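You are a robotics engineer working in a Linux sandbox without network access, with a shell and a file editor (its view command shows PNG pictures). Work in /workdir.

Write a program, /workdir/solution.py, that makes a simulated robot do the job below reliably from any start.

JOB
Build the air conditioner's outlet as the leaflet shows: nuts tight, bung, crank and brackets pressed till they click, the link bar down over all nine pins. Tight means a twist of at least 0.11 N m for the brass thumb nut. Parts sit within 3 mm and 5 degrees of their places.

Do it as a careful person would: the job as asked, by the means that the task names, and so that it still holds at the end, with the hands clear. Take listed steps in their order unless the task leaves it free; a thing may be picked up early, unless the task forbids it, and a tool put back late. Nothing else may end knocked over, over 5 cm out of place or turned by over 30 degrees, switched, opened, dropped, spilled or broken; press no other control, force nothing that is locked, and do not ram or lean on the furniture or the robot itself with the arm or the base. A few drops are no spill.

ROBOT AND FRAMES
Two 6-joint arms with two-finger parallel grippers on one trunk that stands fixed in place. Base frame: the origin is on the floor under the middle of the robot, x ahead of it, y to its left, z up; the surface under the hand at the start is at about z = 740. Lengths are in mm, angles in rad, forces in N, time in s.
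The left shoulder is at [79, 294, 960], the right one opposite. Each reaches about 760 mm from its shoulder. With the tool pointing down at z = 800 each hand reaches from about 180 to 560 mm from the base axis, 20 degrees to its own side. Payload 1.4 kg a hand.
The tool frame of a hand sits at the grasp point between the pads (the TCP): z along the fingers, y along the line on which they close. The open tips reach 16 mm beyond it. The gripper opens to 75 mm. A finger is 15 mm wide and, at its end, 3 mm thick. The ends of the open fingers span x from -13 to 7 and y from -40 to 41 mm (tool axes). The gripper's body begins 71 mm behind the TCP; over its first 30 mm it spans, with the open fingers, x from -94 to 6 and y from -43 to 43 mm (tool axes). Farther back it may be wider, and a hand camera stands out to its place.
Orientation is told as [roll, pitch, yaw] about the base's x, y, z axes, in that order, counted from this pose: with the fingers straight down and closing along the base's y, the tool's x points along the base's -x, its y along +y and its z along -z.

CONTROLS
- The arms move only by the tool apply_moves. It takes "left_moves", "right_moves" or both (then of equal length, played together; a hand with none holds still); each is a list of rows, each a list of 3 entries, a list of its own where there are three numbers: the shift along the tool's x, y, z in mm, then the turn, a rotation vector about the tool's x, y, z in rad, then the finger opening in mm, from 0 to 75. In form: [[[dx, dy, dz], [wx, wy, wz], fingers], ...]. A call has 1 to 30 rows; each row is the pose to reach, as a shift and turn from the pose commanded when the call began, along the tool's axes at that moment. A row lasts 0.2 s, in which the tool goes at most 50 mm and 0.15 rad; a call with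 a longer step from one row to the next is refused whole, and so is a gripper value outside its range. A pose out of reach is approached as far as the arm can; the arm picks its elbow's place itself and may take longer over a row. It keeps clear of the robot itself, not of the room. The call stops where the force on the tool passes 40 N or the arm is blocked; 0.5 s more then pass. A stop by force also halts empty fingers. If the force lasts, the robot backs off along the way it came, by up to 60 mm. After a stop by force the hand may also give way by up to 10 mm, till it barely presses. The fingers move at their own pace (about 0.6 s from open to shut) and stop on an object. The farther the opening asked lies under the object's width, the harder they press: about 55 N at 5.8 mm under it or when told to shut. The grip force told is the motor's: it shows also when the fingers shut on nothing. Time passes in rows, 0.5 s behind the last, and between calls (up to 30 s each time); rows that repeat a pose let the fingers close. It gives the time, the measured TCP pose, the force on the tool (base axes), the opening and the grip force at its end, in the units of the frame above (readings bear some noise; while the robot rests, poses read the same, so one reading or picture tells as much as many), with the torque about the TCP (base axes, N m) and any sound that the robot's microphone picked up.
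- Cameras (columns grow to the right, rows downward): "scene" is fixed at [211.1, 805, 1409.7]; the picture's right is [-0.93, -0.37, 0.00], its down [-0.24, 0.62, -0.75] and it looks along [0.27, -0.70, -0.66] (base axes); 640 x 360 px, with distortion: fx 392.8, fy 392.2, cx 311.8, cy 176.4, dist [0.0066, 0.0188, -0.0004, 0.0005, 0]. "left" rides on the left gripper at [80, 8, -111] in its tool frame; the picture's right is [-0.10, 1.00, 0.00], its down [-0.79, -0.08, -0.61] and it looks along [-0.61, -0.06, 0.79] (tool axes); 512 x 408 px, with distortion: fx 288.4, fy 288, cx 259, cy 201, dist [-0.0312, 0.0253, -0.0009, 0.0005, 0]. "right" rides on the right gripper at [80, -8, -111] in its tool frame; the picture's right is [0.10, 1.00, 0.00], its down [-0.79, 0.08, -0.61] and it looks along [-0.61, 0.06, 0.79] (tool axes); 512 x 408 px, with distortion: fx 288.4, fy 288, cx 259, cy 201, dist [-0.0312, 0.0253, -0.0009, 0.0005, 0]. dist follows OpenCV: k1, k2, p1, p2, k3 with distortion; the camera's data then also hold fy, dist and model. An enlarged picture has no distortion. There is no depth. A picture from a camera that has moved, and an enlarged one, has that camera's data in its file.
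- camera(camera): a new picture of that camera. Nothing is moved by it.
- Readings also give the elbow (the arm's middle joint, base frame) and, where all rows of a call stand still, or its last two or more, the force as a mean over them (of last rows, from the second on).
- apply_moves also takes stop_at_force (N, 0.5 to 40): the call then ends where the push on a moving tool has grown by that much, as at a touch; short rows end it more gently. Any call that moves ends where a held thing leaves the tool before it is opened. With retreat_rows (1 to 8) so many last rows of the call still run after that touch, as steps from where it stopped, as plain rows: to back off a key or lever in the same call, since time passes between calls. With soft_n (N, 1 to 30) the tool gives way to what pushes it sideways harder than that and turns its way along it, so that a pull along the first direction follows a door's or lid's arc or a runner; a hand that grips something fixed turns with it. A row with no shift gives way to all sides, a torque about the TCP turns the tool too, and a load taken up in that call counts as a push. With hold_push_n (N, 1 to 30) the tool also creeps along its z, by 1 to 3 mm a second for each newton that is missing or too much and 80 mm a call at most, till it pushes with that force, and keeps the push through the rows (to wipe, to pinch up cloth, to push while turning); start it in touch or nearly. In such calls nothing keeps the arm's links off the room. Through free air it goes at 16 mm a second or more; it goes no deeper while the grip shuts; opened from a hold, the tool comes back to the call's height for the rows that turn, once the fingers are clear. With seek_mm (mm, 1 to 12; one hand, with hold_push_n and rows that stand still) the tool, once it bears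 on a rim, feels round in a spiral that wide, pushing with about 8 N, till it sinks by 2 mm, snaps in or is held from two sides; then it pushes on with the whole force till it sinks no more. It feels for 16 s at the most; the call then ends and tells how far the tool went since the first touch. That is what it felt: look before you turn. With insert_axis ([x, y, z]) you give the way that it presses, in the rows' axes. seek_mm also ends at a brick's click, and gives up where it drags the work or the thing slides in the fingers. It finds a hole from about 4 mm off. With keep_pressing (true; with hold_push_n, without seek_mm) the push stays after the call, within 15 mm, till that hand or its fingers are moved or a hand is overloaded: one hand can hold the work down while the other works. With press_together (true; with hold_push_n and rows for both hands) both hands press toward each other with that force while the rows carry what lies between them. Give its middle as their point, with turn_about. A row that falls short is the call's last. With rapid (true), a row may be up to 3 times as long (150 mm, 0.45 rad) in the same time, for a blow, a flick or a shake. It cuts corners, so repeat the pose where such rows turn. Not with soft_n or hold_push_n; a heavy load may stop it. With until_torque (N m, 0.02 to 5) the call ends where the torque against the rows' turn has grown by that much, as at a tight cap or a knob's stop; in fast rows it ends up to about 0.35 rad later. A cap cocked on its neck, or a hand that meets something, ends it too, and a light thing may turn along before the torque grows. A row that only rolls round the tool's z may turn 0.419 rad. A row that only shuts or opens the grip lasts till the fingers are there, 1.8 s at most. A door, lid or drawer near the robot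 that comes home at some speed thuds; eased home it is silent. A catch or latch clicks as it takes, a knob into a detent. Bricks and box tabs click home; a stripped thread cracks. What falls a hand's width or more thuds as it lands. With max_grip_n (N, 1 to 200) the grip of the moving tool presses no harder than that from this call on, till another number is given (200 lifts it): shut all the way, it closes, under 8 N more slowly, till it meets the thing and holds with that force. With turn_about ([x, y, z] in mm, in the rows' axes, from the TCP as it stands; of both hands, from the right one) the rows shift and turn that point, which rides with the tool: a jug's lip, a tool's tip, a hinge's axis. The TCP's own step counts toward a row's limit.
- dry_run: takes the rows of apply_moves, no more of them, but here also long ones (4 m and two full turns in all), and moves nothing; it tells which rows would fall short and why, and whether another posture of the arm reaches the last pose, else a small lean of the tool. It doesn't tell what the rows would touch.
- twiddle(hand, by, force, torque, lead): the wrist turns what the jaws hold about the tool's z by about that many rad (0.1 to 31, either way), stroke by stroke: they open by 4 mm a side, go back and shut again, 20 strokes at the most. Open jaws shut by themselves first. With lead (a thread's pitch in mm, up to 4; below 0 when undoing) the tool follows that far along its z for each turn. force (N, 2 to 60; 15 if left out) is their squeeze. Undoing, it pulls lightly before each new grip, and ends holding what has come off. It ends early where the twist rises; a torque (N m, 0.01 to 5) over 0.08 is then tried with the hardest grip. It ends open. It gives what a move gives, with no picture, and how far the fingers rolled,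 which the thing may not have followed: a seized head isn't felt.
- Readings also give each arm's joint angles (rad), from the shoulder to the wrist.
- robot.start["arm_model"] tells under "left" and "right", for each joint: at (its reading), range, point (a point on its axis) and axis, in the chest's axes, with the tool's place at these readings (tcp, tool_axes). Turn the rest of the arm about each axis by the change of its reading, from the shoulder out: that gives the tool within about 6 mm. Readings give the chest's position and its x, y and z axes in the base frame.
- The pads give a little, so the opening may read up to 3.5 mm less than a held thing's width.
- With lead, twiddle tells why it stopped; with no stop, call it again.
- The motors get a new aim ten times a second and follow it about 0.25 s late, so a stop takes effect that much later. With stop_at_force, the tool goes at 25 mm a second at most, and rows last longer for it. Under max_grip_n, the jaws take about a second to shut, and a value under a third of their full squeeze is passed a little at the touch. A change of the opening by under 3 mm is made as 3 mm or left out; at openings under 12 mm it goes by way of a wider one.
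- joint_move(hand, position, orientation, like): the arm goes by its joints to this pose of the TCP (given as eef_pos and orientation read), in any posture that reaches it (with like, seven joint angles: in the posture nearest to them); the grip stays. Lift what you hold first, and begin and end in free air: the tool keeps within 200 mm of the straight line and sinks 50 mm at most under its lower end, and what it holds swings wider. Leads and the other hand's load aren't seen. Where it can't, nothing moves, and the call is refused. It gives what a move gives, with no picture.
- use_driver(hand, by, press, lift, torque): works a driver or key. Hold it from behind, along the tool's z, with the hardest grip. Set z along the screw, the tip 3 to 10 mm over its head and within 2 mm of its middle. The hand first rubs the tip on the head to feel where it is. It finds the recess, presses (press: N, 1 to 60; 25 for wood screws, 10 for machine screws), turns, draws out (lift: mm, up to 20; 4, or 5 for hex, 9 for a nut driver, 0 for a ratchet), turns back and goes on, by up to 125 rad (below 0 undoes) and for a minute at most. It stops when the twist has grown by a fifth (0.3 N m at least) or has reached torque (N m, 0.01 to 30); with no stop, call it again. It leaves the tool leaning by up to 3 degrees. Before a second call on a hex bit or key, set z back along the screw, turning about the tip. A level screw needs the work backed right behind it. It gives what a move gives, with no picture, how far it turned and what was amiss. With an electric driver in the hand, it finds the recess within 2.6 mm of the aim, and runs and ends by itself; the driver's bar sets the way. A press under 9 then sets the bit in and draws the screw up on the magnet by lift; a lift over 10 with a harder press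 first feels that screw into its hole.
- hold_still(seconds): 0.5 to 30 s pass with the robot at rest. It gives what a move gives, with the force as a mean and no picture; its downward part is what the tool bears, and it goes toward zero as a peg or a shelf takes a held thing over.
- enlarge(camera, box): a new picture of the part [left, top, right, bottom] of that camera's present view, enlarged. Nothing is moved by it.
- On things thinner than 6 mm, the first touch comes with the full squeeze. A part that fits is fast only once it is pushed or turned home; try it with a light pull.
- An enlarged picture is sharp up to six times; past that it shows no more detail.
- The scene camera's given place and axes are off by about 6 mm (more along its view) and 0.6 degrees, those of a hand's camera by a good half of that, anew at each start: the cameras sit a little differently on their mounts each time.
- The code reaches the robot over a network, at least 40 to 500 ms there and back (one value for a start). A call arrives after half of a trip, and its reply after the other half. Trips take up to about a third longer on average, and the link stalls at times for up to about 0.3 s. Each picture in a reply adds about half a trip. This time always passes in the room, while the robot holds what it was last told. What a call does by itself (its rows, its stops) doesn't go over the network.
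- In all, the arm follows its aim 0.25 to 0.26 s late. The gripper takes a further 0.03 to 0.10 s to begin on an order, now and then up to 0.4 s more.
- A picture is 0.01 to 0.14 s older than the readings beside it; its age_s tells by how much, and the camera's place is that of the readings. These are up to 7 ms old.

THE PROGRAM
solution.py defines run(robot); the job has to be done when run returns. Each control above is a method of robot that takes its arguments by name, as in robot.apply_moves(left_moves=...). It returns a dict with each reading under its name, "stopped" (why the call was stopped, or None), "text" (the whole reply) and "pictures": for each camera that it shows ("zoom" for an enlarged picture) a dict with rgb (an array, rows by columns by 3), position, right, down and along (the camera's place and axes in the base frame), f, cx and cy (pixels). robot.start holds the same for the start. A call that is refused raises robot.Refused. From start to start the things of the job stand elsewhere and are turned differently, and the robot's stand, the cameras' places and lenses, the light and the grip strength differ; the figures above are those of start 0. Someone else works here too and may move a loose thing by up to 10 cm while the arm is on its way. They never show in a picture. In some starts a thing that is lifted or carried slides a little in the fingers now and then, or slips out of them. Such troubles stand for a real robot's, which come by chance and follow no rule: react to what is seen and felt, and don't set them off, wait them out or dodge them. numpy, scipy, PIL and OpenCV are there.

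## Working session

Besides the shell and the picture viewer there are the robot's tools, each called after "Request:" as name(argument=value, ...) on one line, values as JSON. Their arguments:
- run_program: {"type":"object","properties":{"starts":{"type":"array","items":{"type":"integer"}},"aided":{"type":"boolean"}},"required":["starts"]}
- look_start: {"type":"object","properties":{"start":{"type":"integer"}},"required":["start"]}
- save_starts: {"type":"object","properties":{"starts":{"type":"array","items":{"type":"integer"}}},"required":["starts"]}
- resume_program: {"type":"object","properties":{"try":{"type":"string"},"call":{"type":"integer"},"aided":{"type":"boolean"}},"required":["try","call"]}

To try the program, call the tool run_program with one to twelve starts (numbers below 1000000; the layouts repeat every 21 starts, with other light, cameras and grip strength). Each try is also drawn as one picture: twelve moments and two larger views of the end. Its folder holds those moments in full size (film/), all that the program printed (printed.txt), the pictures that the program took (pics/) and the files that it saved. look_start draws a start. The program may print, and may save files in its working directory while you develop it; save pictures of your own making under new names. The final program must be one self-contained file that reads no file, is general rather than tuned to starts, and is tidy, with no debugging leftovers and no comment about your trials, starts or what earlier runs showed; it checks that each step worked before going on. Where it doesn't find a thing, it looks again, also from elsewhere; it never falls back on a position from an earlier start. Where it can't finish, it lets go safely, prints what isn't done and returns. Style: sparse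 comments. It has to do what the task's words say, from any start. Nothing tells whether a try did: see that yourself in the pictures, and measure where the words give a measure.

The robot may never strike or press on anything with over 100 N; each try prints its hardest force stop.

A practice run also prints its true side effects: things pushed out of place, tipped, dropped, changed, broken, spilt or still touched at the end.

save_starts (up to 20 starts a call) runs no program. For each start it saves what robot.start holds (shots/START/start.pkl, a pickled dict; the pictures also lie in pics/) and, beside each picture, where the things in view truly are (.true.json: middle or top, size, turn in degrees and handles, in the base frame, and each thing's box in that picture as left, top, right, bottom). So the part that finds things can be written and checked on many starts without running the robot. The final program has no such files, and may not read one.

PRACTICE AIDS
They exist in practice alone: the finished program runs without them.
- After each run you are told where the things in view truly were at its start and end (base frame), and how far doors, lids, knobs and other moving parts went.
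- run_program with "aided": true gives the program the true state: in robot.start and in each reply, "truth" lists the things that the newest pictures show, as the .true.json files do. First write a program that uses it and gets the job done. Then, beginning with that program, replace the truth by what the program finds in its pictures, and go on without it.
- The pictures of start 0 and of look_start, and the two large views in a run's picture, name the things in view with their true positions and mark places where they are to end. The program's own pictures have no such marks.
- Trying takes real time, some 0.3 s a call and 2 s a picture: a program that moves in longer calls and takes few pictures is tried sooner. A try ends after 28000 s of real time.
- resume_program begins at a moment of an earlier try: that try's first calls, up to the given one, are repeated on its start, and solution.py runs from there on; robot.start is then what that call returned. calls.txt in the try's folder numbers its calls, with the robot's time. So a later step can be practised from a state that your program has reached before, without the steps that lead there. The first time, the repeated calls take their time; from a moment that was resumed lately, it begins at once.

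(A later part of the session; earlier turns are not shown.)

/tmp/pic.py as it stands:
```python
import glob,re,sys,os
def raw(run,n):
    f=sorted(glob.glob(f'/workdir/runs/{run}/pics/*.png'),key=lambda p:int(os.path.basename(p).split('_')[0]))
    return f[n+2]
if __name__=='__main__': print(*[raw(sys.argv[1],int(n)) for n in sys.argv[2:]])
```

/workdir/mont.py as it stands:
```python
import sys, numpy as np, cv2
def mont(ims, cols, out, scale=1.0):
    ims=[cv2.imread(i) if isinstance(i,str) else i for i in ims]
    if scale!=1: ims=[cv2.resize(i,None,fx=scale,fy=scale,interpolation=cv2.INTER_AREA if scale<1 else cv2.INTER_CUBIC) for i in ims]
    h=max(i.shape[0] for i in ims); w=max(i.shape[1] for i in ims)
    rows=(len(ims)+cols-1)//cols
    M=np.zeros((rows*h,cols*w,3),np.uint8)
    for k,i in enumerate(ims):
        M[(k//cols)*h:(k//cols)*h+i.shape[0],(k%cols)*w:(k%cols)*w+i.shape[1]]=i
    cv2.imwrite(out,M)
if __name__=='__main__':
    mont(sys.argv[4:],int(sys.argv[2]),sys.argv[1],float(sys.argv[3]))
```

View /workdir/runs/037_start14/film.png

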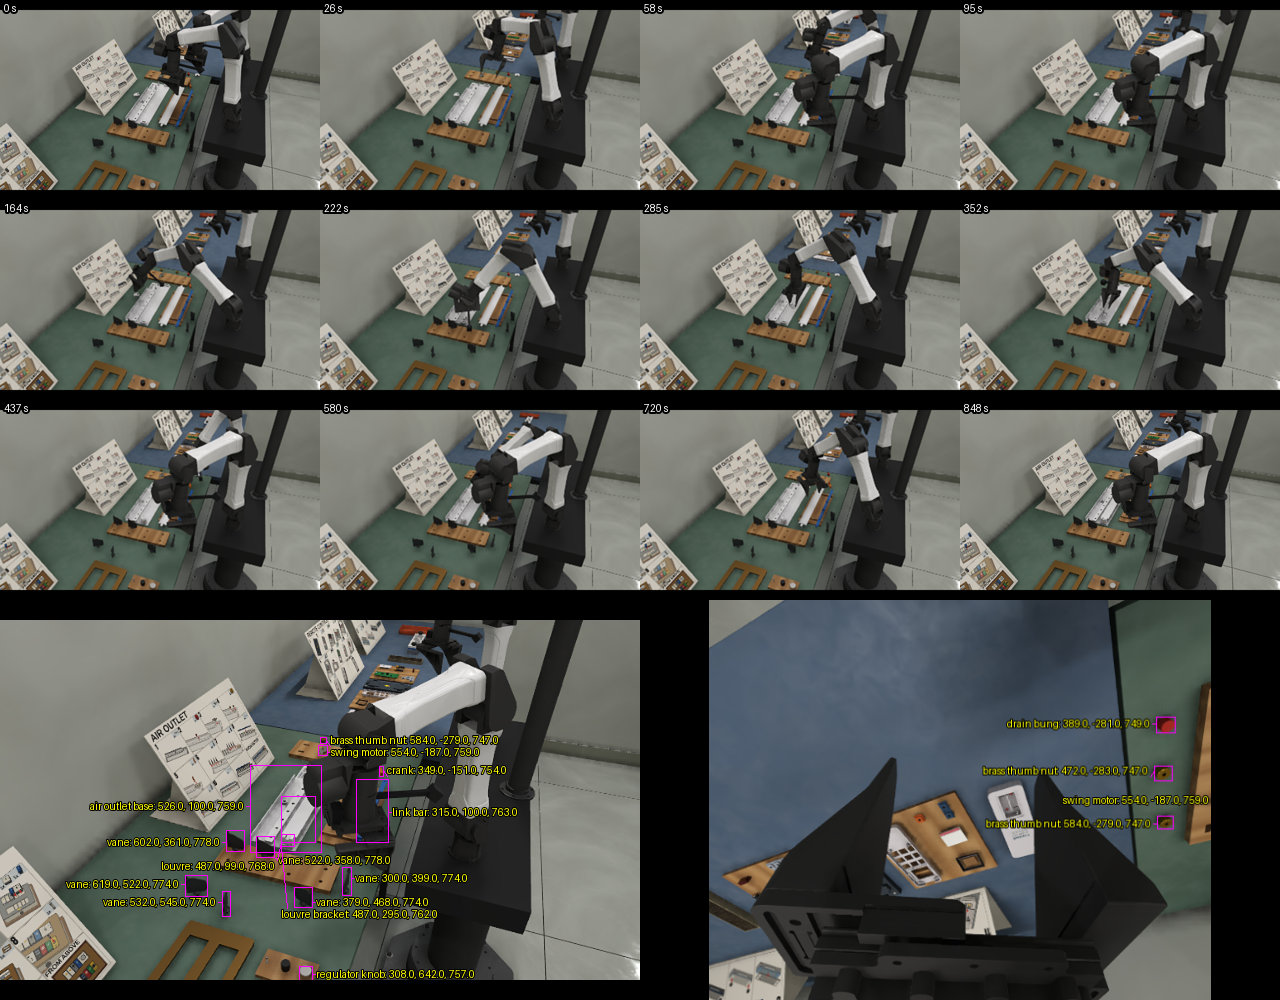

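```bash
cd /workdir && sed -n 343,410p runs/037_start14/out.txt | grep -v trim | cut -c1-260; cd runs/037_start14; ls v*.jpg | tail -22
```

```text
 727 c334  carry louvre left w42.0 cost2.5 from [391.3  98.5 769.1] y90 t1 to [489.1  98.8 775.8] y90 t0 base
 736 c337     v123 see louvre 1.00/89 s3 [ 1.2 -0.2  1.1 -0.  -0.   0.1] 
 739 c339     v124 see louvre 1.00/90 s0 [ 0.1 -0.1  0.3 -0.1 -0.  -0. ] 
 742 c341     v125 see louvre 1.00/88 s1 [ 0.4 -0.1  0.1 -0.  -0.1 -0. ] 
 749 c346     v126 held louvre 1.00/63 s0 [-0.  -0.1  0.   0.  -0.1 -0. ] 
 749 c346  picked inhand [-0.6 -0.1 -0.7 -0.1 -0.3 -0.1]
 753 c348 DROP louvre [463.6 108.3 818.8] y90 t0 on base [ -9.6 -64.5  83.7]
 755 c349   forget louvre [463.9 108.  818.9] y90 t0
 757 c350 PRINT again: the louvre has slipped out of the fingers
 757 c350  search louvre
 762 c352     v127 see base 0.74/234 s2 [ 0.3  1.4 -0.2  0.1  0.   0.2] 
 762 c352     v127 see vane block 0.97/44 s0 [ 0.1 -0.1  0.   0.   0.  -0. ] 
 771 c355     v128 see base 0.87/123 s1 [ 0.4  0.9 -0.1  0.1 -0.   0.1] 
 771 c355     v128 see vane block 0.87/37 s0 [ 0.3  0.  -0.2 -0.  -0.  -0. ] 
 771 c355     v128 see louvre 0.72/111 s2 [ 2.5  3.6 -3.6 -0.6  0.1 -0.9] 
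 777 c358  sort_out [446.8 222.1 744.9] y89 t2
 777 c358  sorted False [444.4 122.2 748.8] y89 t2 [[105, 107, 107, 83, 80, 77, 77, 77, 77, 77, 77, 77, 77, 73, 67, 58, 57, 55, 53, 52, 50, 50, 50, 48, 47]]
 777 c358     v129 see louvre 0.78/42 s8 [ -1.2 -14.4   0.5   0.    0.1  -0.1] 
 792 c361  sort_out [443.6 108.8 749.2] y89 t2
 792 c361  sorted True [443.6 108.8 749.2] y89 t2 [[92, 92, 97, 100, 100, 101, 107, 106, 101, 104, 107, 124, 124, 124, 124, 110, 109, 109, 109, 109, 109, 109, 109, 109, 109]]
 792 c361     v130 see louvre 0.94/89 s3 [0.6 1.6 0.5 0.1 0.1 0.1] 
 792 c361  carry louvre left w42.0 cost4.2 from [444.2 109.7 765. ] y89 t12 to [489.2  99.  781.7] y90 t10 base
 801 c364     v131 see louvre 0.95/89 s25 [ 2.9  0.8 -0.9  0.5 -0.1  1.2] 
 804 c366     v132 see louvre 1.00/89 s3 [-0.   0.5 -0.2  0.3  0.1  0.2] 
 807 c368     v133 see louvre 1.00/89 s4 [ 0.1  0.5 -0.   0.4  0.1  0.2] 
 817 c374     v134 held louvre 1.00/73 s1 [ 0.1 -0.4  0.2  0.1  0.9  0. ] 
 817 c374  picked inhand [ 0.7 -0.4  0.9 -0.1  1.2  0.1]
 817 c374  place w 40.7 54.1
 821 c377     v135 see base 0.99/125 s1 [ 1.5  0.1  0.2 -0.1 -0.  -0.1] 
 821 c378     v136 see base 0.99/125 s0 [ 0.  0.  0. -0.  0. -0.] 
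 821 c378     v136 held louvre 0.99/71 s1 [-0.1  0.  -0.1 -0.1 -0.3 -0.1] 
 821 c378      at [-2.7 -0.4 36.8] [-0.2  0.2  0.3] F [ 2.8 -1.8 -0.2]
 825 c380     v137 see base 0.99/128 s1 [-0.2  0.1 -0.4  0.   0.1  0. ] 
 825 c380     v137 held louvre 0.99/71 s0 [ 0.1 -0.   0.   0.   0.2  0.1] 
 825 c380      at [-0.  -0.6 16.7] [ 0.  -0.1  0.2] F [-3.3  1.6 -0.1]
 825 c380    misfit [ 0.9 16.7]
 828 c382     v138 see base 1.00/129 s0 [-0.1  0.2 -0.4 -0.   0.2  0. ] 
 828 c382     v138 held louvre 1.00/71 s1 [ 0.   0.  -0.1 -0.1  0.1 -0.1] 
 828 c382      at [-0.1  0.4  5.9] [ 0.1  0.1 -0.1] F [ 0.8 -1.4  2.2]
 828 c382    misfit [0.5 6.6]
 831 c383  placed F [ 3.5 -0.7  9.8]
 831 c383    release w 40.7
 839 c388     v139 see base 0.98/206 s2 [-1.3  0.2 -0.2  0.2  0.   0.2] 
 839 c389     v140 see base 0.98/307 s2 [ 0.   0.1  0.1  0.1 -0.   0.1] 
 839 c389  sort_out [489.   99.  766.4] y90 t0
 839 c389  sorted True [489.   99.  766.4] y90 t0 [[95, 97, 100, 103, 104, 106, 107, 109, 111, 111, 113, 127, 127, 123, 116, 109, 114, 116, 116, 116, 116, 116, 115, 115, 115]]
 839 c389     v140 see louvre 0.98/157 s4 [ 1.8 -1.4  2.6  0.1 -2.1  0. ] 
 839 c389  measure louvre [  1.4 -37.2  29.5] [   2.1    0.1 -180. ] ray [-6.7 -3.6  6.5] base [528.   99.1] -89.8
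 839 c389    misfit [2.3 3.7]
 839 c389    misfit [2.3 3.7]
 839 c389 FITTED louvre base [528.   99.1 739.5] y-90 t0
 839 c389 PRINT not done: bung
 839 c389 PRINT not done: motor
 839 c389 PRINT not done: nut
 839 c389 PRINT not done: nut
 839 c389 PRINT not done: crank
v119.jpg
v120.jpg
v121.jpg
v122.jpg
v123.jpg
v124.jpg
v125.jpg
v126.jpg
v127.jpg
v128.jpg
v129.jpg
v130.jpg
v131.jpg
v132.jpg
v133.jpg
v134.jpg
v135.jpg
v136.jpg
v137.jpg
v138.jpg
v139.jpg
v140.jpg
```

```bash
cd /workdir && python mont.py v/a.jpg 3 1.2 $(python /tmp/pic.py 037_start14 122 125 127 130 133 139) ; python mont.py v/b.jpg 3 1.2 $(python /tmp/pic.py 037_start14 121 126 134 140 129 138); sed -n 335,343p runs/037_start14/out.txt | cut -c1-250
```

```text
 716 c328       trim [ 0.5  0.5 -0.7] 0.2
 722 c330       trim [-0.1  0.5 -0. ] 0.2
 722 c331     v121 see base 0.97/162 s13 [ 1.9  3.3 -0.2  0.1 -0.   0.3] 
 722 c331     v121 see louvre 1.00/105 s0 [ 0.5 -0.1 -0.4 -0.  -0.   0. ] 
 727 c333       trim [-0.7 -0.5 -0.2] 0.1
 727 c334  sort_out [391.5  99.1 759.8] y90 t1
 727 c334  sorted True [391.5  99.1 759.8] y90 t1 [[93, 97, 99, 102, 105, 106, 108, 113, 114, 116, 118, 130, 130, 130, 108, 105, 104, 104, 92, 91, 89, 86, 85, 85, 84]]
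 727 c334     v122 see louvre 1.00/114 s1 [-0.7 -0.5 -0.7  0.2 -0.  -0.1] 
 727 c334  carry louvre left w42.0 cost2.5 from [391.3  98.5 769.1] y90 t1 to [489.1  98.8 775.8] y90 t0 base
```

View /workdir/v/a.jpg

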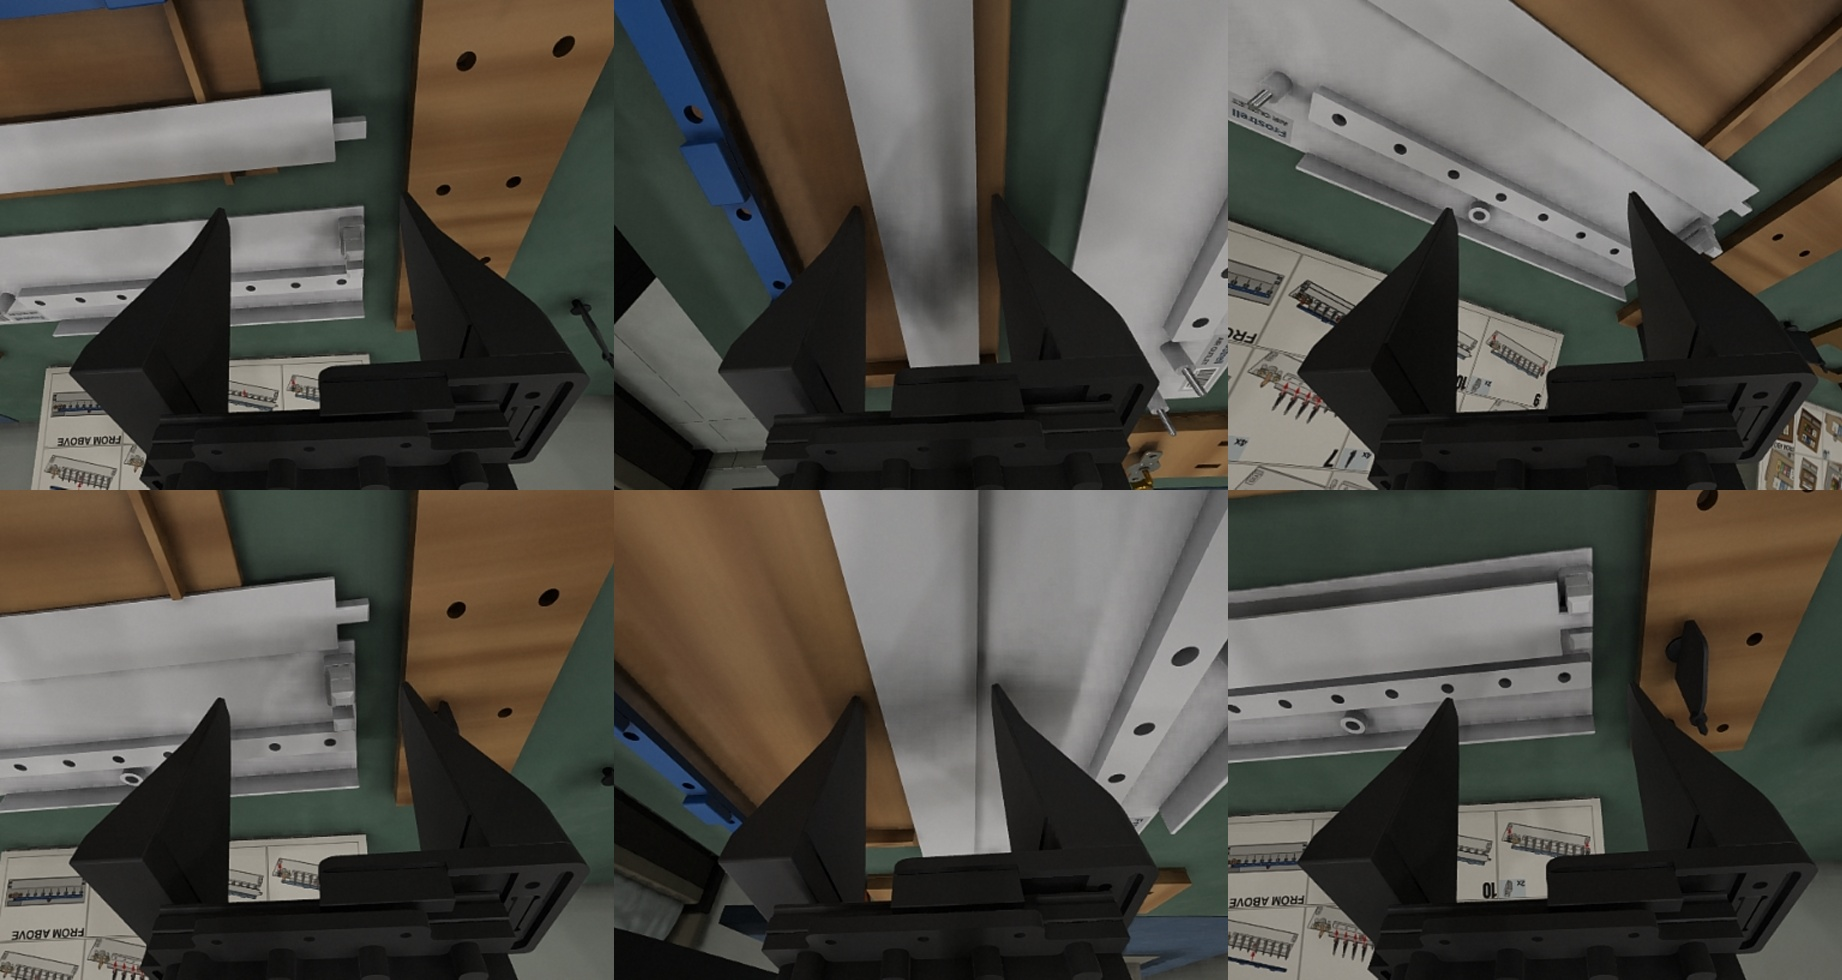

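View /workdir/v/b.jpg

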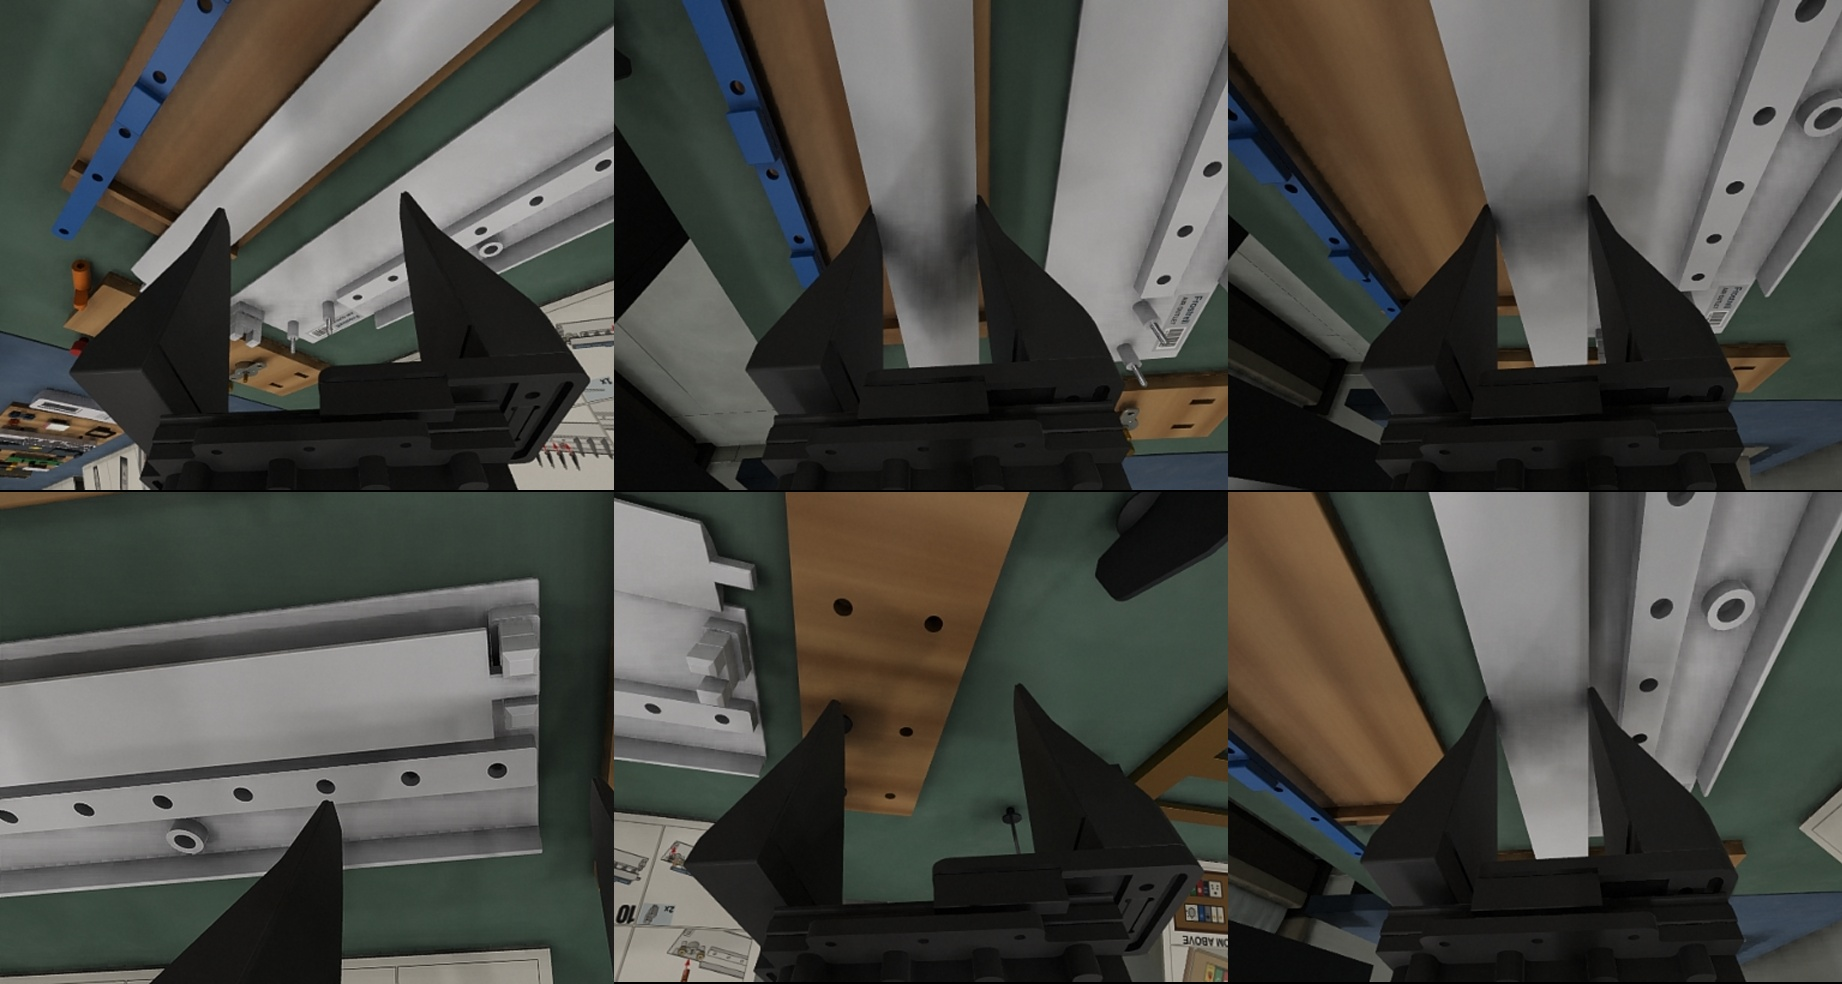

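```bash
cd /workdir && sed -n 179,188p runs/037_start0/out.txt | cut -c1-150; sed -n 277,400p runs/037_start0/out.txt | grep -v "trim\|thing" | cut -c1-150 | head -40; sed -n 71,80p runs/037_start5/out.txt | cut -c1-150;  sed -n 164,172p runs/037_start9/out.txt | cut -c1-150; sed -n 400,432p runs/037_start9/out.txt | grep -v trim| cut -c1-150
```

```text
 444 c179  search bracket
 446 c180       trim [-0.6  0.8 -0.9] 0.6
 446 c181     v73 see base 0.98/207 s5 [ 1.4  0.5 -0.2 -0.1 -0.1  0.2] 
 457 c182       trim [-0.3 -0.  -0.7] 0.1
 457 c183     v74 see base 0.96/224 s2 [-0.1  1.3 -0.9  0.1  0.   0.2] 
 457 c183     v74 see vane block 0.88/83 s1 [-0.3 -0.5  0.7  0.1 -0.   0. ] 
 466 c184       trim [0.4 0.6 0.5] 0.3
 472 c186       trim [-1.9  1.   2.3] 0.1
 472 c188     v76 see bracket 0.91/135 s0 [-0.1  0.  -0.1 -0.4 -0.6 -0. ] 
 472 c188   examine bracket True [ 588.6 -340.9  745.9] y146 t89 w1.45
 659 c275  search bracket
 666 c278     v105 see base 0.98/244 s1 [ 0.8  0.7 -0.5  0.1 -0.   0.1] 
 666 c278     v105 see vane block 0.77/54 s9 [-0.3  1.6  0.5  0.  -0.   0.2] 
 678 c280     v106 see base 0.97/187 s2 [ 0.3  0.6 -0.9  0.1  0.1  0.1] 
 678 c280     v106 see vane block 0.95/102 s4 [-0.4 -0.1  1.2  0.1  0.   0.1] 
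 783 c325     v127 see base 0.97/216 s3 [ 0.8  1.5 -0.7  0.1 -0.   0.2] 
 783 c325     v127 see vane block 0.90/71 s2 [-0.3  0.3  0.6  0.1  0.   0.1] 
 783 c326     v128 see bracket 0.33/93 s2 [-6.4  0.8  0.6  0.9 -0.2 -5.1] BAD
 783 c326   examine bracket False [495.3 252.5 758.9] y-24 t90 w0.00
 798 c328     v129 see base 0.95/169 s3 [ 0.8  1.2  0.1 -0.  -0.1  0.1] 
 798 c329     v130 see bracket 0.31/124 s12 [19.2  1.6  1.2 -0.8  0.2  6.8] BAD
 798 c329   examine bracket False [495.3 252.5 758.9] y-24 t90 w0.00
 816 c331     v131 see vane block 0.95/110 s1 [-0.4  0.1  0.1  0.1  0.1  0. ] 
 816 c332     v132 see bracket 0.23/73 s7 [-15.4   0.   -1.2   1.1   0.1   0.4] BAD
 816 c332   examine bracket False [495.3 252.5 758.9] y-24 t90 w0.00
 834 c334     v133 see base 0.96/149 s3 [ 1.1  0.3 -0.3 -0.1 -0.1  0.1] 
 834 c334     v133 see vane block 1.00/81 s0 [-0.   0.1  0.1  0.   0.   0.1] 
 834 c335     v134 see bracket 0.44/50 s5 [-12.8  -2.7  -0.1  -1.4   0.2  -1. ] BAD
 834 c335   examine bracket False [495.3 252.5 758.9] y-24 t90 w0.00
 834 c335   forget bracket [495.3 252.5 758.9] y-24 t90
 834 c335 PRINT again: the bracket is not where it seemed to be
 834 c335  search bracket
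 853 c337     v135 see vane block 0.97/125 s3 [-0.4  0.7  1.1  0.2  0.1  0.1] 
 864 c340     v136 see base 0.95/241 s1 [ 0.2  0.5 -0.6  0.   0.   0. ] 
 864 c341     v137 see bracket 0.40/97 s4 [  2.    2.6  -0.9  -0.5  -0.4 -11.3] BAD
 864 c341   examine bracket False [472.9 187.2 758.7] y100 t90 w0.00
 880 c343     v138 see base 0.97/201 s0 [ 0.1 -0.1 -0.1 -0.  -0.   0. ] 
 880 c343     v138 see vane block 0.98/71 s2 [-0.2  0.1  0.6  0.1 -0.   0. ] 
 880 c344     v139 see bracket 0.57/119 s3 [-0.   0.5  1.7 -0.9 -3.2 -3.7] BAD
 880 c344   examine bracket False [472.9 187.2 758.7] y100 t90 w0.00
 899 c346     v140 see base 0.97/204 s1 [ 0.4  0.3 -0.3 -0.  -0.   0. ] 
 899 c347     v141 see bracket 0.24/116 s4 [10.9 -3.7  1.  -0.5 -1.1 -1.1] BAD
 899 c347   examine bracket False [472.9 187.2 758.7] y100 t90 w0.00
 918 c349     v142 see vane block 0.99/95 s1 [-0.5  0.2  0.7  0.2  0.   0.1] 
 918 c350     v143 see bracket 0.41/127 s7 [ 7.9 -1.1  3.2 -3.  -1.8  4.6] BAD
 918 c350   examine bracket False [472.9 187.2 758.7] y100 t90 w0.00
 918 c350   forget bracket [472.9 187.2 758.7] y100 t90
 918 c350 PRINT again: the bracket is not where it seemed to be
 918 c350  search bracket
 939 c353     v144 see base 0.96/213 s1 [-0.5  0.8 -0.7  0.1  0.   0. ] 
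 149 c70  search motor
 153 c71       trim [-0.7  0.3 -1. ] 0.3
 153 c72     v33 see base 0.96/212 s5 [ 0.1  1.1  0.1  0.1  0.1 -0.3] 
 164 c73       trim [ 0.2 -0.9  0.1] 0.3
 164 c74     v34 see base 0.98/243 s3 [-0.3  1.  -0.2  0.2  0.1 -0.1] 
 176 c75       trim [ 0.6  0.5 -0.6] 0.6
 179 c77       trim [-0.4  1.2  0.1] 0.2
 182 c79       trim [-0.9  0.  -0.3] 0.1
 184 c81       trim [-0.1  0.7 -0. ] 0.5
 188 c83       trim [ 1.3 -0.7  0.3] 0.5
 262 c156  search motor
 264 c157       trim [-0.3 -0.7 -1.2] 0.4
 264 c158     v62 see base 0.94/196 s4 [ 1.7 -1.3 -1.2 -0.1 -0.1 -0.3] 
 270 c159       trim [0.8 0.2 1.1] 0.4
 273 c161       trim [ 0.5  1.  -0. ] 0.6
 276 c163       trim [ 0.3  0.8 -0.2] 0.5
 279 c165       trim [-1.  -1.1  0. ] 0.4
 281 c167       trim [-0.4  0.9 -0. ] 0.3
 284 c169       trim [-0.1 -0.8  0.1] 0.6
 742 c379  search motor
 766 c387     v172 see motor 0.24/109 s53 [36.3  2.7  7.2  5.2 -0.3 -7.9] BAD
 766 c387   examine motor False [655.1 -79.8 740.7] y61 t16 w0.00
 777 c390     v173 see base 0.88/152 s6 [ 1.6 -0.8 -2.  -0.2 -0.  -0.2] 
 777 c391     v174 see motor 0.33/119 s4 [ 3.4 -5.5 -1.6 -1.2 -2.5  4.7] BAD
 777 c391   examine motor False [655.1 -79.8 740.7] y-119 t16 w0.00
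 788 c395     v176 see motor 0.27/136 s1 [ 0.1 -0.6  0.8  0.8  0.5 -3.3] BAD
 788 c395   examine motor False [655.1 -79.8 740.7] y61 t16 w0.00
 809 c401     v178 see motor 0.26/137 s1 [ 0.9 -0.1 -0.4  2.  -1.5 -1.1] BAD
 809 c401   examine motor False [655.1 -79.8 740.7] y61 t16 w0.00
 809 c401   forget motor [655.1 -79.8 740.7] y61 t16
 809 c401 PRINT again: the motor is not where it seemed to be
 809 c401  search motor
 874 c420   forget motor [713.9 599.  744.3] y-180 t2
 874 c420   forget motor [713.9 599.  744.3] y-180 t2
 874 c420 PRINT again: the motor is not where it seemed to be
 874 c420  search motor
```

```bash
cd /workdir && python mont.py v/a.jpg 3 1.2 $(python /tmp/pic.py 037_start0 73 105 139) $(python /tmp/pic.py 037_start5 33 34) $(python /tmp/pic.py 037_start9 62 63 172 174)
```

```text
(no output)
```

View /workdir/v/a.jpg

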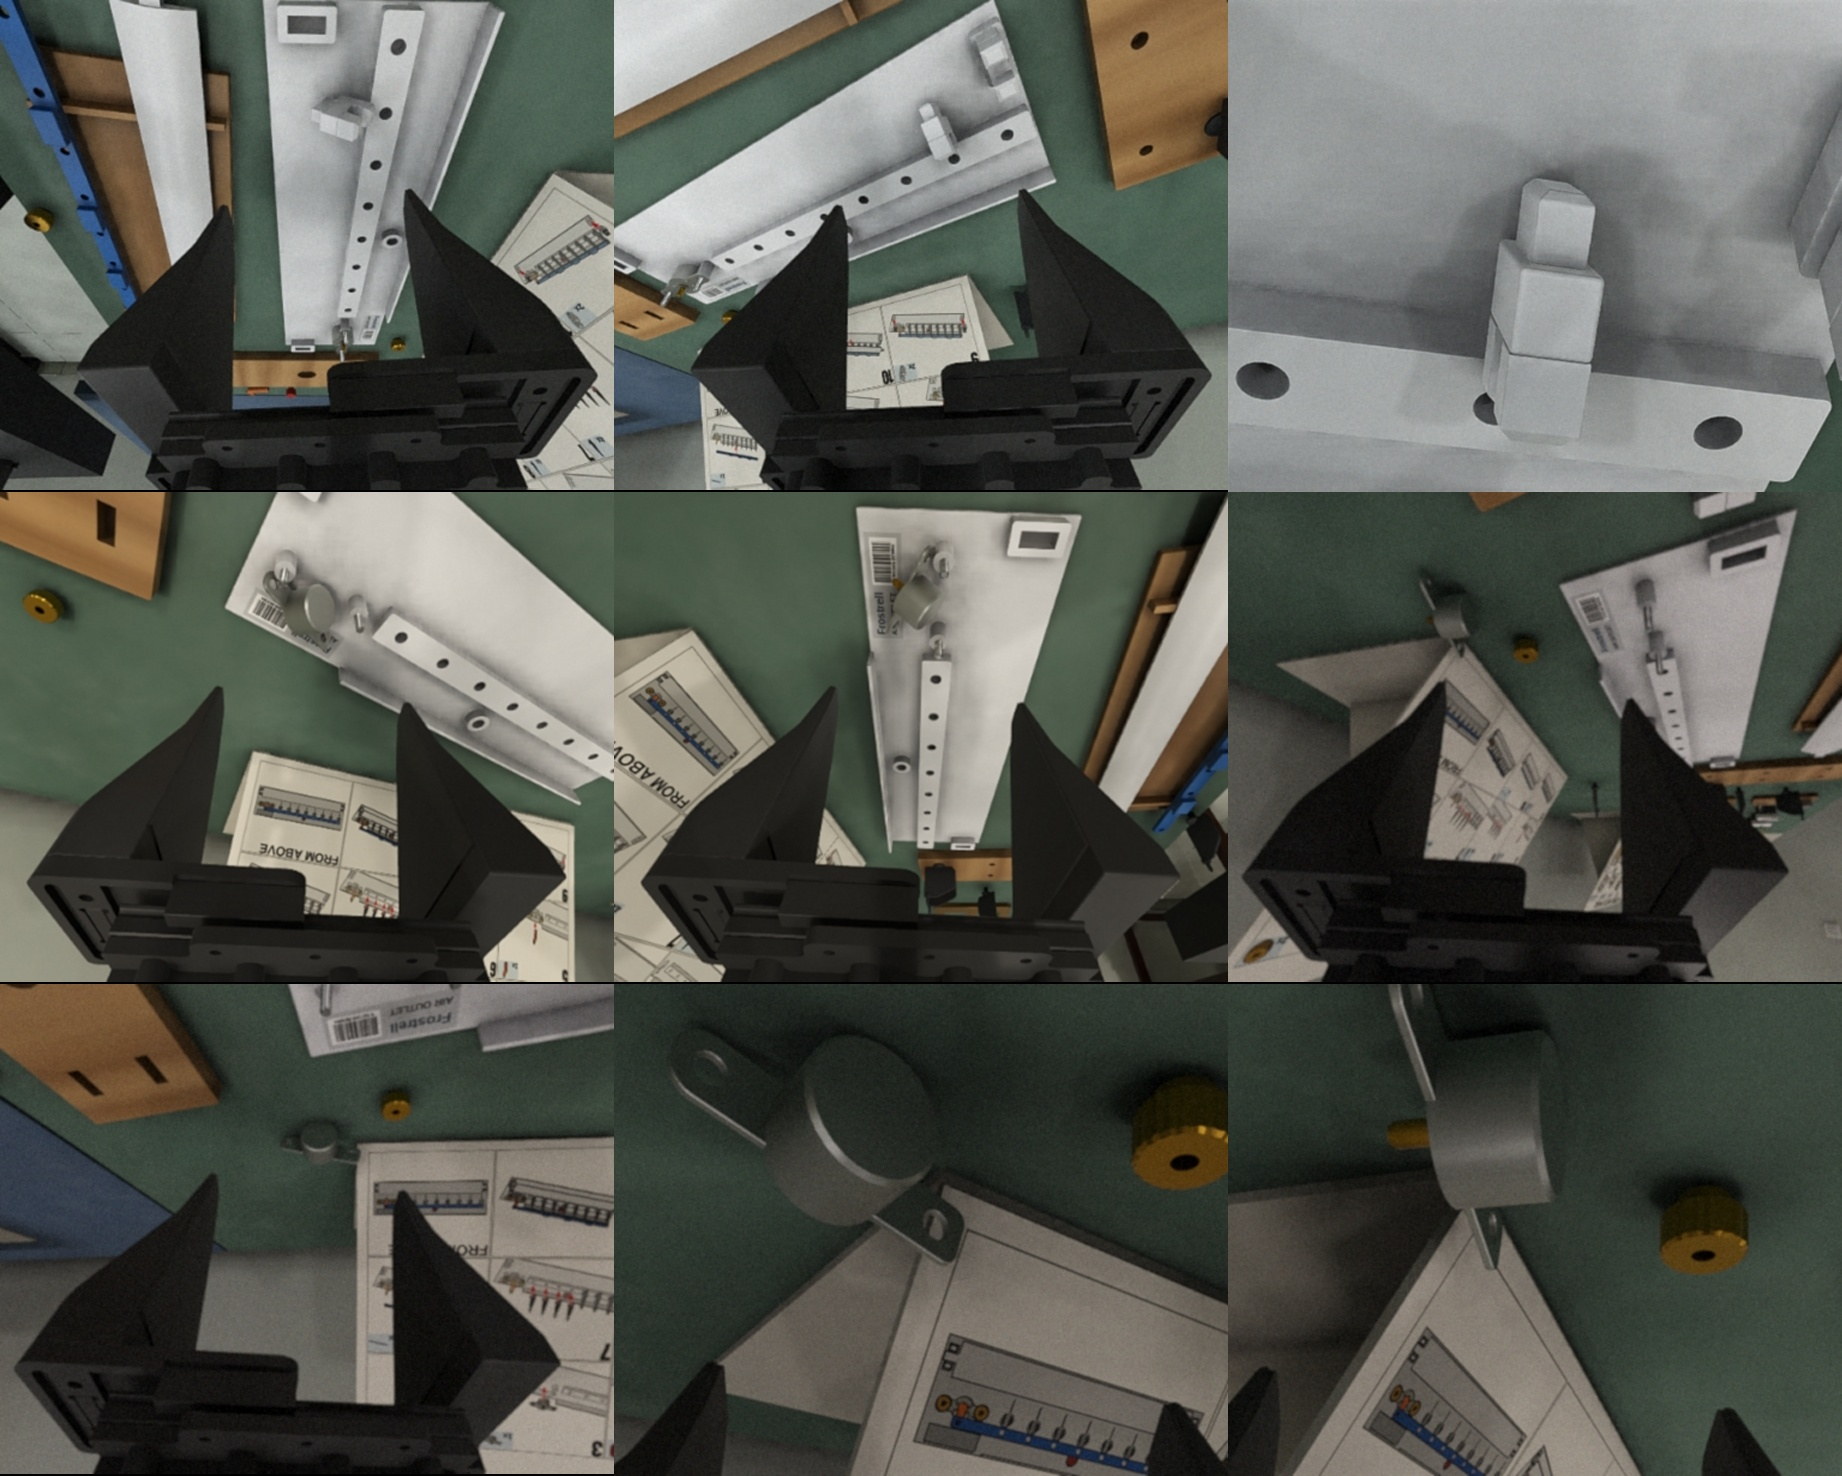

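```bash
cd /workdir && for s in 1 6 8 16 12 11 10; do echo "== $s"; grep -A14 "DROP" runs/037_start$s/out.txt | grep "DROP\|examine\| carry" | cut -c1-150; done; grep -n "does not get to" -B14 runs/037_start16/out.txt | grep -v trim | cut -c1-170 | head -60
```

```text
== 1
 141 c67 DROP motor [ 546.9 -114.5  818.1] y-91 t1 on base [217.8  73.   94.1]
 528 c229 DROP bracket [359.5 313.9 810. ] y-90 t0 on base [-210.3 -111.6   87.8]
 542 c237   examine bracket True [362.3 314.9 745.9] y-156 t89 w1.47
 542 c237  carry bracket left w30.0 cost18.0 from [378.4 326.5 758.7] y-144 t1 to [448.  266.5 762.3] y-90 t0 table
 780 c362 DROP bracket [ 475.6 -130.2  804.5] y90 t0 on base [234.5   3.5  82.6]
== 6
 172 c86 DROP motor [ 519.5 -182.5  810.8] y-89 t0 on base [157.4  17.5  86.8]
 191 c94   examine motor True [ 493.8 -204.2  758.3] y10 t90 w1.00
 210 c97  carry motor right w4.8 cost11.9 from [ 499.5 -240.8  768.7] y103 t30 to [ 413.3 -318.3  792.3] y-105 t60 table
 418 c210 DROP bracket [448.  103.9 794.8] y90 t0 on base [-129.6  -53.2   72.6]
 435 c218   examine bracket True [453.8 107.2 749.9] y96 t89 w1.47
 435 c218  carry bracket left w40.9 cost16.4 from [465.3  94.7 764.2] y-110 t1 to [441.8 282.1 775. ] y67 t0 table
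 618 c317 DROP bracket [ 434.6 -280.9  807.1] y-89 t0 on base [257.1 -69.2  85.3]
 631 c325   examine bracket True [ 450.5 -255.   753.6] y-146 t90 w1.00
== 8
 159 c68 DROP motor [ 448.  -131.2  813.2] y-88 t0 on base [159.9 -29.   89.1]
 178 c76   examine motor True [ 443.3 -113.8  744.2] y-52 t0 w1.44
 178 c76  carry motor right w28.1 cost2.5 from [ 443.3 -113.8  763.7] y-42 t0 to [ 490.  -127.5  763. ] y-78 t0 base
 342 c148 DROP bracket [409.6 215.9 805.1] y93 t0 on base [-188.4  -52.5   83.1]
 357 c156   examine bracket True [380.3 220.5 753.6] y-94 t78 w1.00
 617 c289 DROP bracket [ 507.6 -211.3  787.7] y-88 t0 on base [241.8  26.7  65.6]
 634 c296   examine bracket True [ 507.9 -212.1  755. ] y92 t0 w1.49
 634 c296  carry bracket right w30.0 cost2.8 from [ 507.8 -213.4  791.4] y92 t10 to [ 440.2 -168.8  780.5] y92 t10 base
== 16
 137 c68 DROP motor [ 487.8 -117.6  826.5] y-90 t0 on base [185.4 -28.5 102.4]
 148 c76   examine motor True [ 473.1 -169.8  740. ] y-74 t0 w1.47
 148 c76  carry motor right w28.2 cost4.7 from [ 470.6 -167.5  767.6] y136 t20 to [527.6 -87.1 771.1] y120 t20 base
 299 c171 DROP crank [ 501.3 -124.6  816.8] y-90 t0 on base [192.8  -8.6 100.4]
 313 c179   examine crank True [ 497.2 -126.4  756. ] y110 t83 w1.00
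 973 c588 DROP link bar [471.1  70.9 851. ] y-90 t0 on base [ -1.9 -44.3 116.9]
== 12
 317 c131 DROP vane [523.7 183.3 796.4] y-89 t0 on base [-60.4   5.5  90.2]
 331 c139   examine vane True [514.2 175.  765.7] y111 t80 w1.42
 331 c139  carry vane left w46.2 cost31.9 from [525.4 157.9 774.4] y128 t20 to [329.6 384.3 774.6] y-69 t22 table
 624 c252 DROP vane [488.2 234.4 791. ] y-88 t0 on base [-110.7  -28.1   85. ]
 654 c264   examine vane True [474.  242.1 753.6] y35 t89 w0.00
1150 c474 DROP bracket [455.7 345.9 788.7] y92 t0 on base [-220.7  -56.2   66.9]
1185 c485   examine bracket True [ 268.3 -278.4  746.3] y17 t90 w1.26
1185 c485  carry bracket right w30.0 cost16.4 from [ 252.5 -278.   760.5] y179 t10 to [ 320.8 -217.4  775.3] y120 t10 table
1454 c616 DROP bracket [476.4 -91.8 782.9] y91 t0 on base [217.7 -46.7  61. ]
1468 c624   examine bracket True [ 500.9 -104.2  745.8] y-172 t90 w1.35
1468 c624  carry bracket right w41.0 cost17.1 from [ 516.4 -111.7  760. ] y-99 t1 to [ 474.9 -225.1  775.1] y177 t0 table
== 11
 158 c69 DROP vane [504.3 125.7 792.2] y-92 t0 on base [-75.2  32.   86. ]
 183 c79   examine vane True [501.4 129.8 757.2] y-7 t83 w0.00
 361 c158 DROP vane [437.3 239.5 783.8] y-92 t0 on base [-186.4  -36.8   77.7]
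 386 c170   examine vane True [423.6 207.1 755. ] y57 t82 w1.37
 597 c264 DROP vane [502.3 216.9 778.9] y-91 t0 on base [-165.3   29.9   72.9]
 613 c272   examine vane True [480.3 216.8 757. ] y-92 t59 w1.00
 623 c276  carry vane left w2.5 cost7.3 from [506.8 216.3 796.4] y178 t4 to [463.8 197.8 787.4] y179 t55 base
== 10
 366 c163 DROP bung [518.  -30.7 802. ] y165 t0 on base [-8.  51.4 71.8]
 381 c171   examine bung True [524.1 -98.2 752.7] y112 t90 w1.50
 381 c171  carry bung right w12.0 cost4.2 from [ 507.1 -102.5  772.4] y150 t15 to [444.1 -71.9 771.9] y-60 t15 table
 638 c316 DROP nut [ 481.4 -177.1  818.4] y-90 t0 on base [136.7  14.1  86. ]
 652 c324   examine nut True [ 493.6 -163.2  754.1] y106 t90 w1.00
 657 c327  carry nut right w19.8 cost13.4 from [ 507.1 -163.   767.2] y-164 t15 to [ 452.2 -318.8  778.6] y60 t15 table
1549 c736 DROP crank [ 471.6 -229.1  799.5] y-89 t0 on base [188.8   5.8  83.3]
1570 c746   examine crank True [ 453.1 -266.2  746.7] y93 t90 w1.42
1570 c746  carry crank right w12.9 cost13.8 from [ 428.3 -267.1  758.7] y-175 t45 to [ 461.6 -354.8  780. ] y66 t45 table
496- 718 c425     v173 see vane block 0.98/130 s0 [-0.1  0.2  0.   0.   0.   0. ] 
497- 718 c425     v173 held vane 0.71/77 s0 [-0.1  0.   0.1  0.3  0.3  0.2] 
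498- 718 c425      at [-0.6 -2.5 34.6] [-0.  -0.  -0.4] F [-1.3 -1.3  0.8]
500- 721 c427     v174 see vane block 1.00/111 s1 [ 0.1 -0.2 -0.   0.1  0.  -0. ] 
501- 721 c427     v174 held vane 0.77/90 s0 [-0.1  0.   0.2  0.2  0.1  0.1] 
502- 721 c427      at [ 1.1  0.5 12.8] [ 0.1  0.2 -0.2] F [-0.1 -0.7  1.1]
503- 721 c427    misfit [ 1.3 12.9]
504- 724 c429     v175 see vane block 0.99/78 s0 [ 0.3 -0.8  0.1  0.1 -0.  -0.1] 
505- 724 c429     v175 held vane 0.71/96 s0 [-0.  -0.   0.1  0.2  0.3  0.1] 
506- 724 c429      at [-0.6  0.1  4.6] [ 0.2  0.3 -0.3] F [ 1.6  0.7 -0.1]
507- 724 c429    misfit [1.1 4.6]
508- 726 c430  placed F [ 0.2 -0.8  1.9]
509- 726 c430    release w 45.5
510: 729 c432 PRINT again: the vane does not get to its place as it is held
--
602- 857 c510     v207 see vane block 0.99/124 s1 [0.  0.1 0.  0.1 0.  0. ] 
603- 857 c510     v207 held vane 0.75/90 s1 [-0.3 -0.   0.6  0.1 -0.8 -0. ] 
604- 857 c510      at [-0.8  0.3 34.4] [-0.2 -0.  -0.1] F [-0.7  0.8  0.7]
606- 860 c512     v208 see vane block 0.99/94 s3 [ 0.1  1.1  0.1 -0.  -0.1  0. ] 
607- 860 c512     v208 held vane 0.82/101 s1 [-0.1  0.   0.2  0.2 -0.9  0.1] 
608- 860 c512      at [-0.2 -0.1 12.7] [-0.7 -0.3 -0.1] F [ 1.8  0.3 -0.8]
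609- 860 c512    misfit [ 0.6 12.8]
610- 862 c514     v209 see vane block 0.99/85 s0 [-0.2  0.  -0.  -0.1 -0.1  0.1] 
611- 862 c514     v209 held vane 0.74/107 s0 [-0.   0.   0.1 -0.  -0.5  0. ] 
612- 862 c514      at [-0.2 -0.3  5.8] [-0.5 -0.4  0.1] F [-0.1  1.2  1.6]
613- 862 c514    misfit [0.2 6. ]
614- 864 c515  placed F [-0.8 -0.2  2.3]
615- 864 c515    release w 45.5
616: 868 c517 PRINT again: the vane does not get to its place as it is held
```

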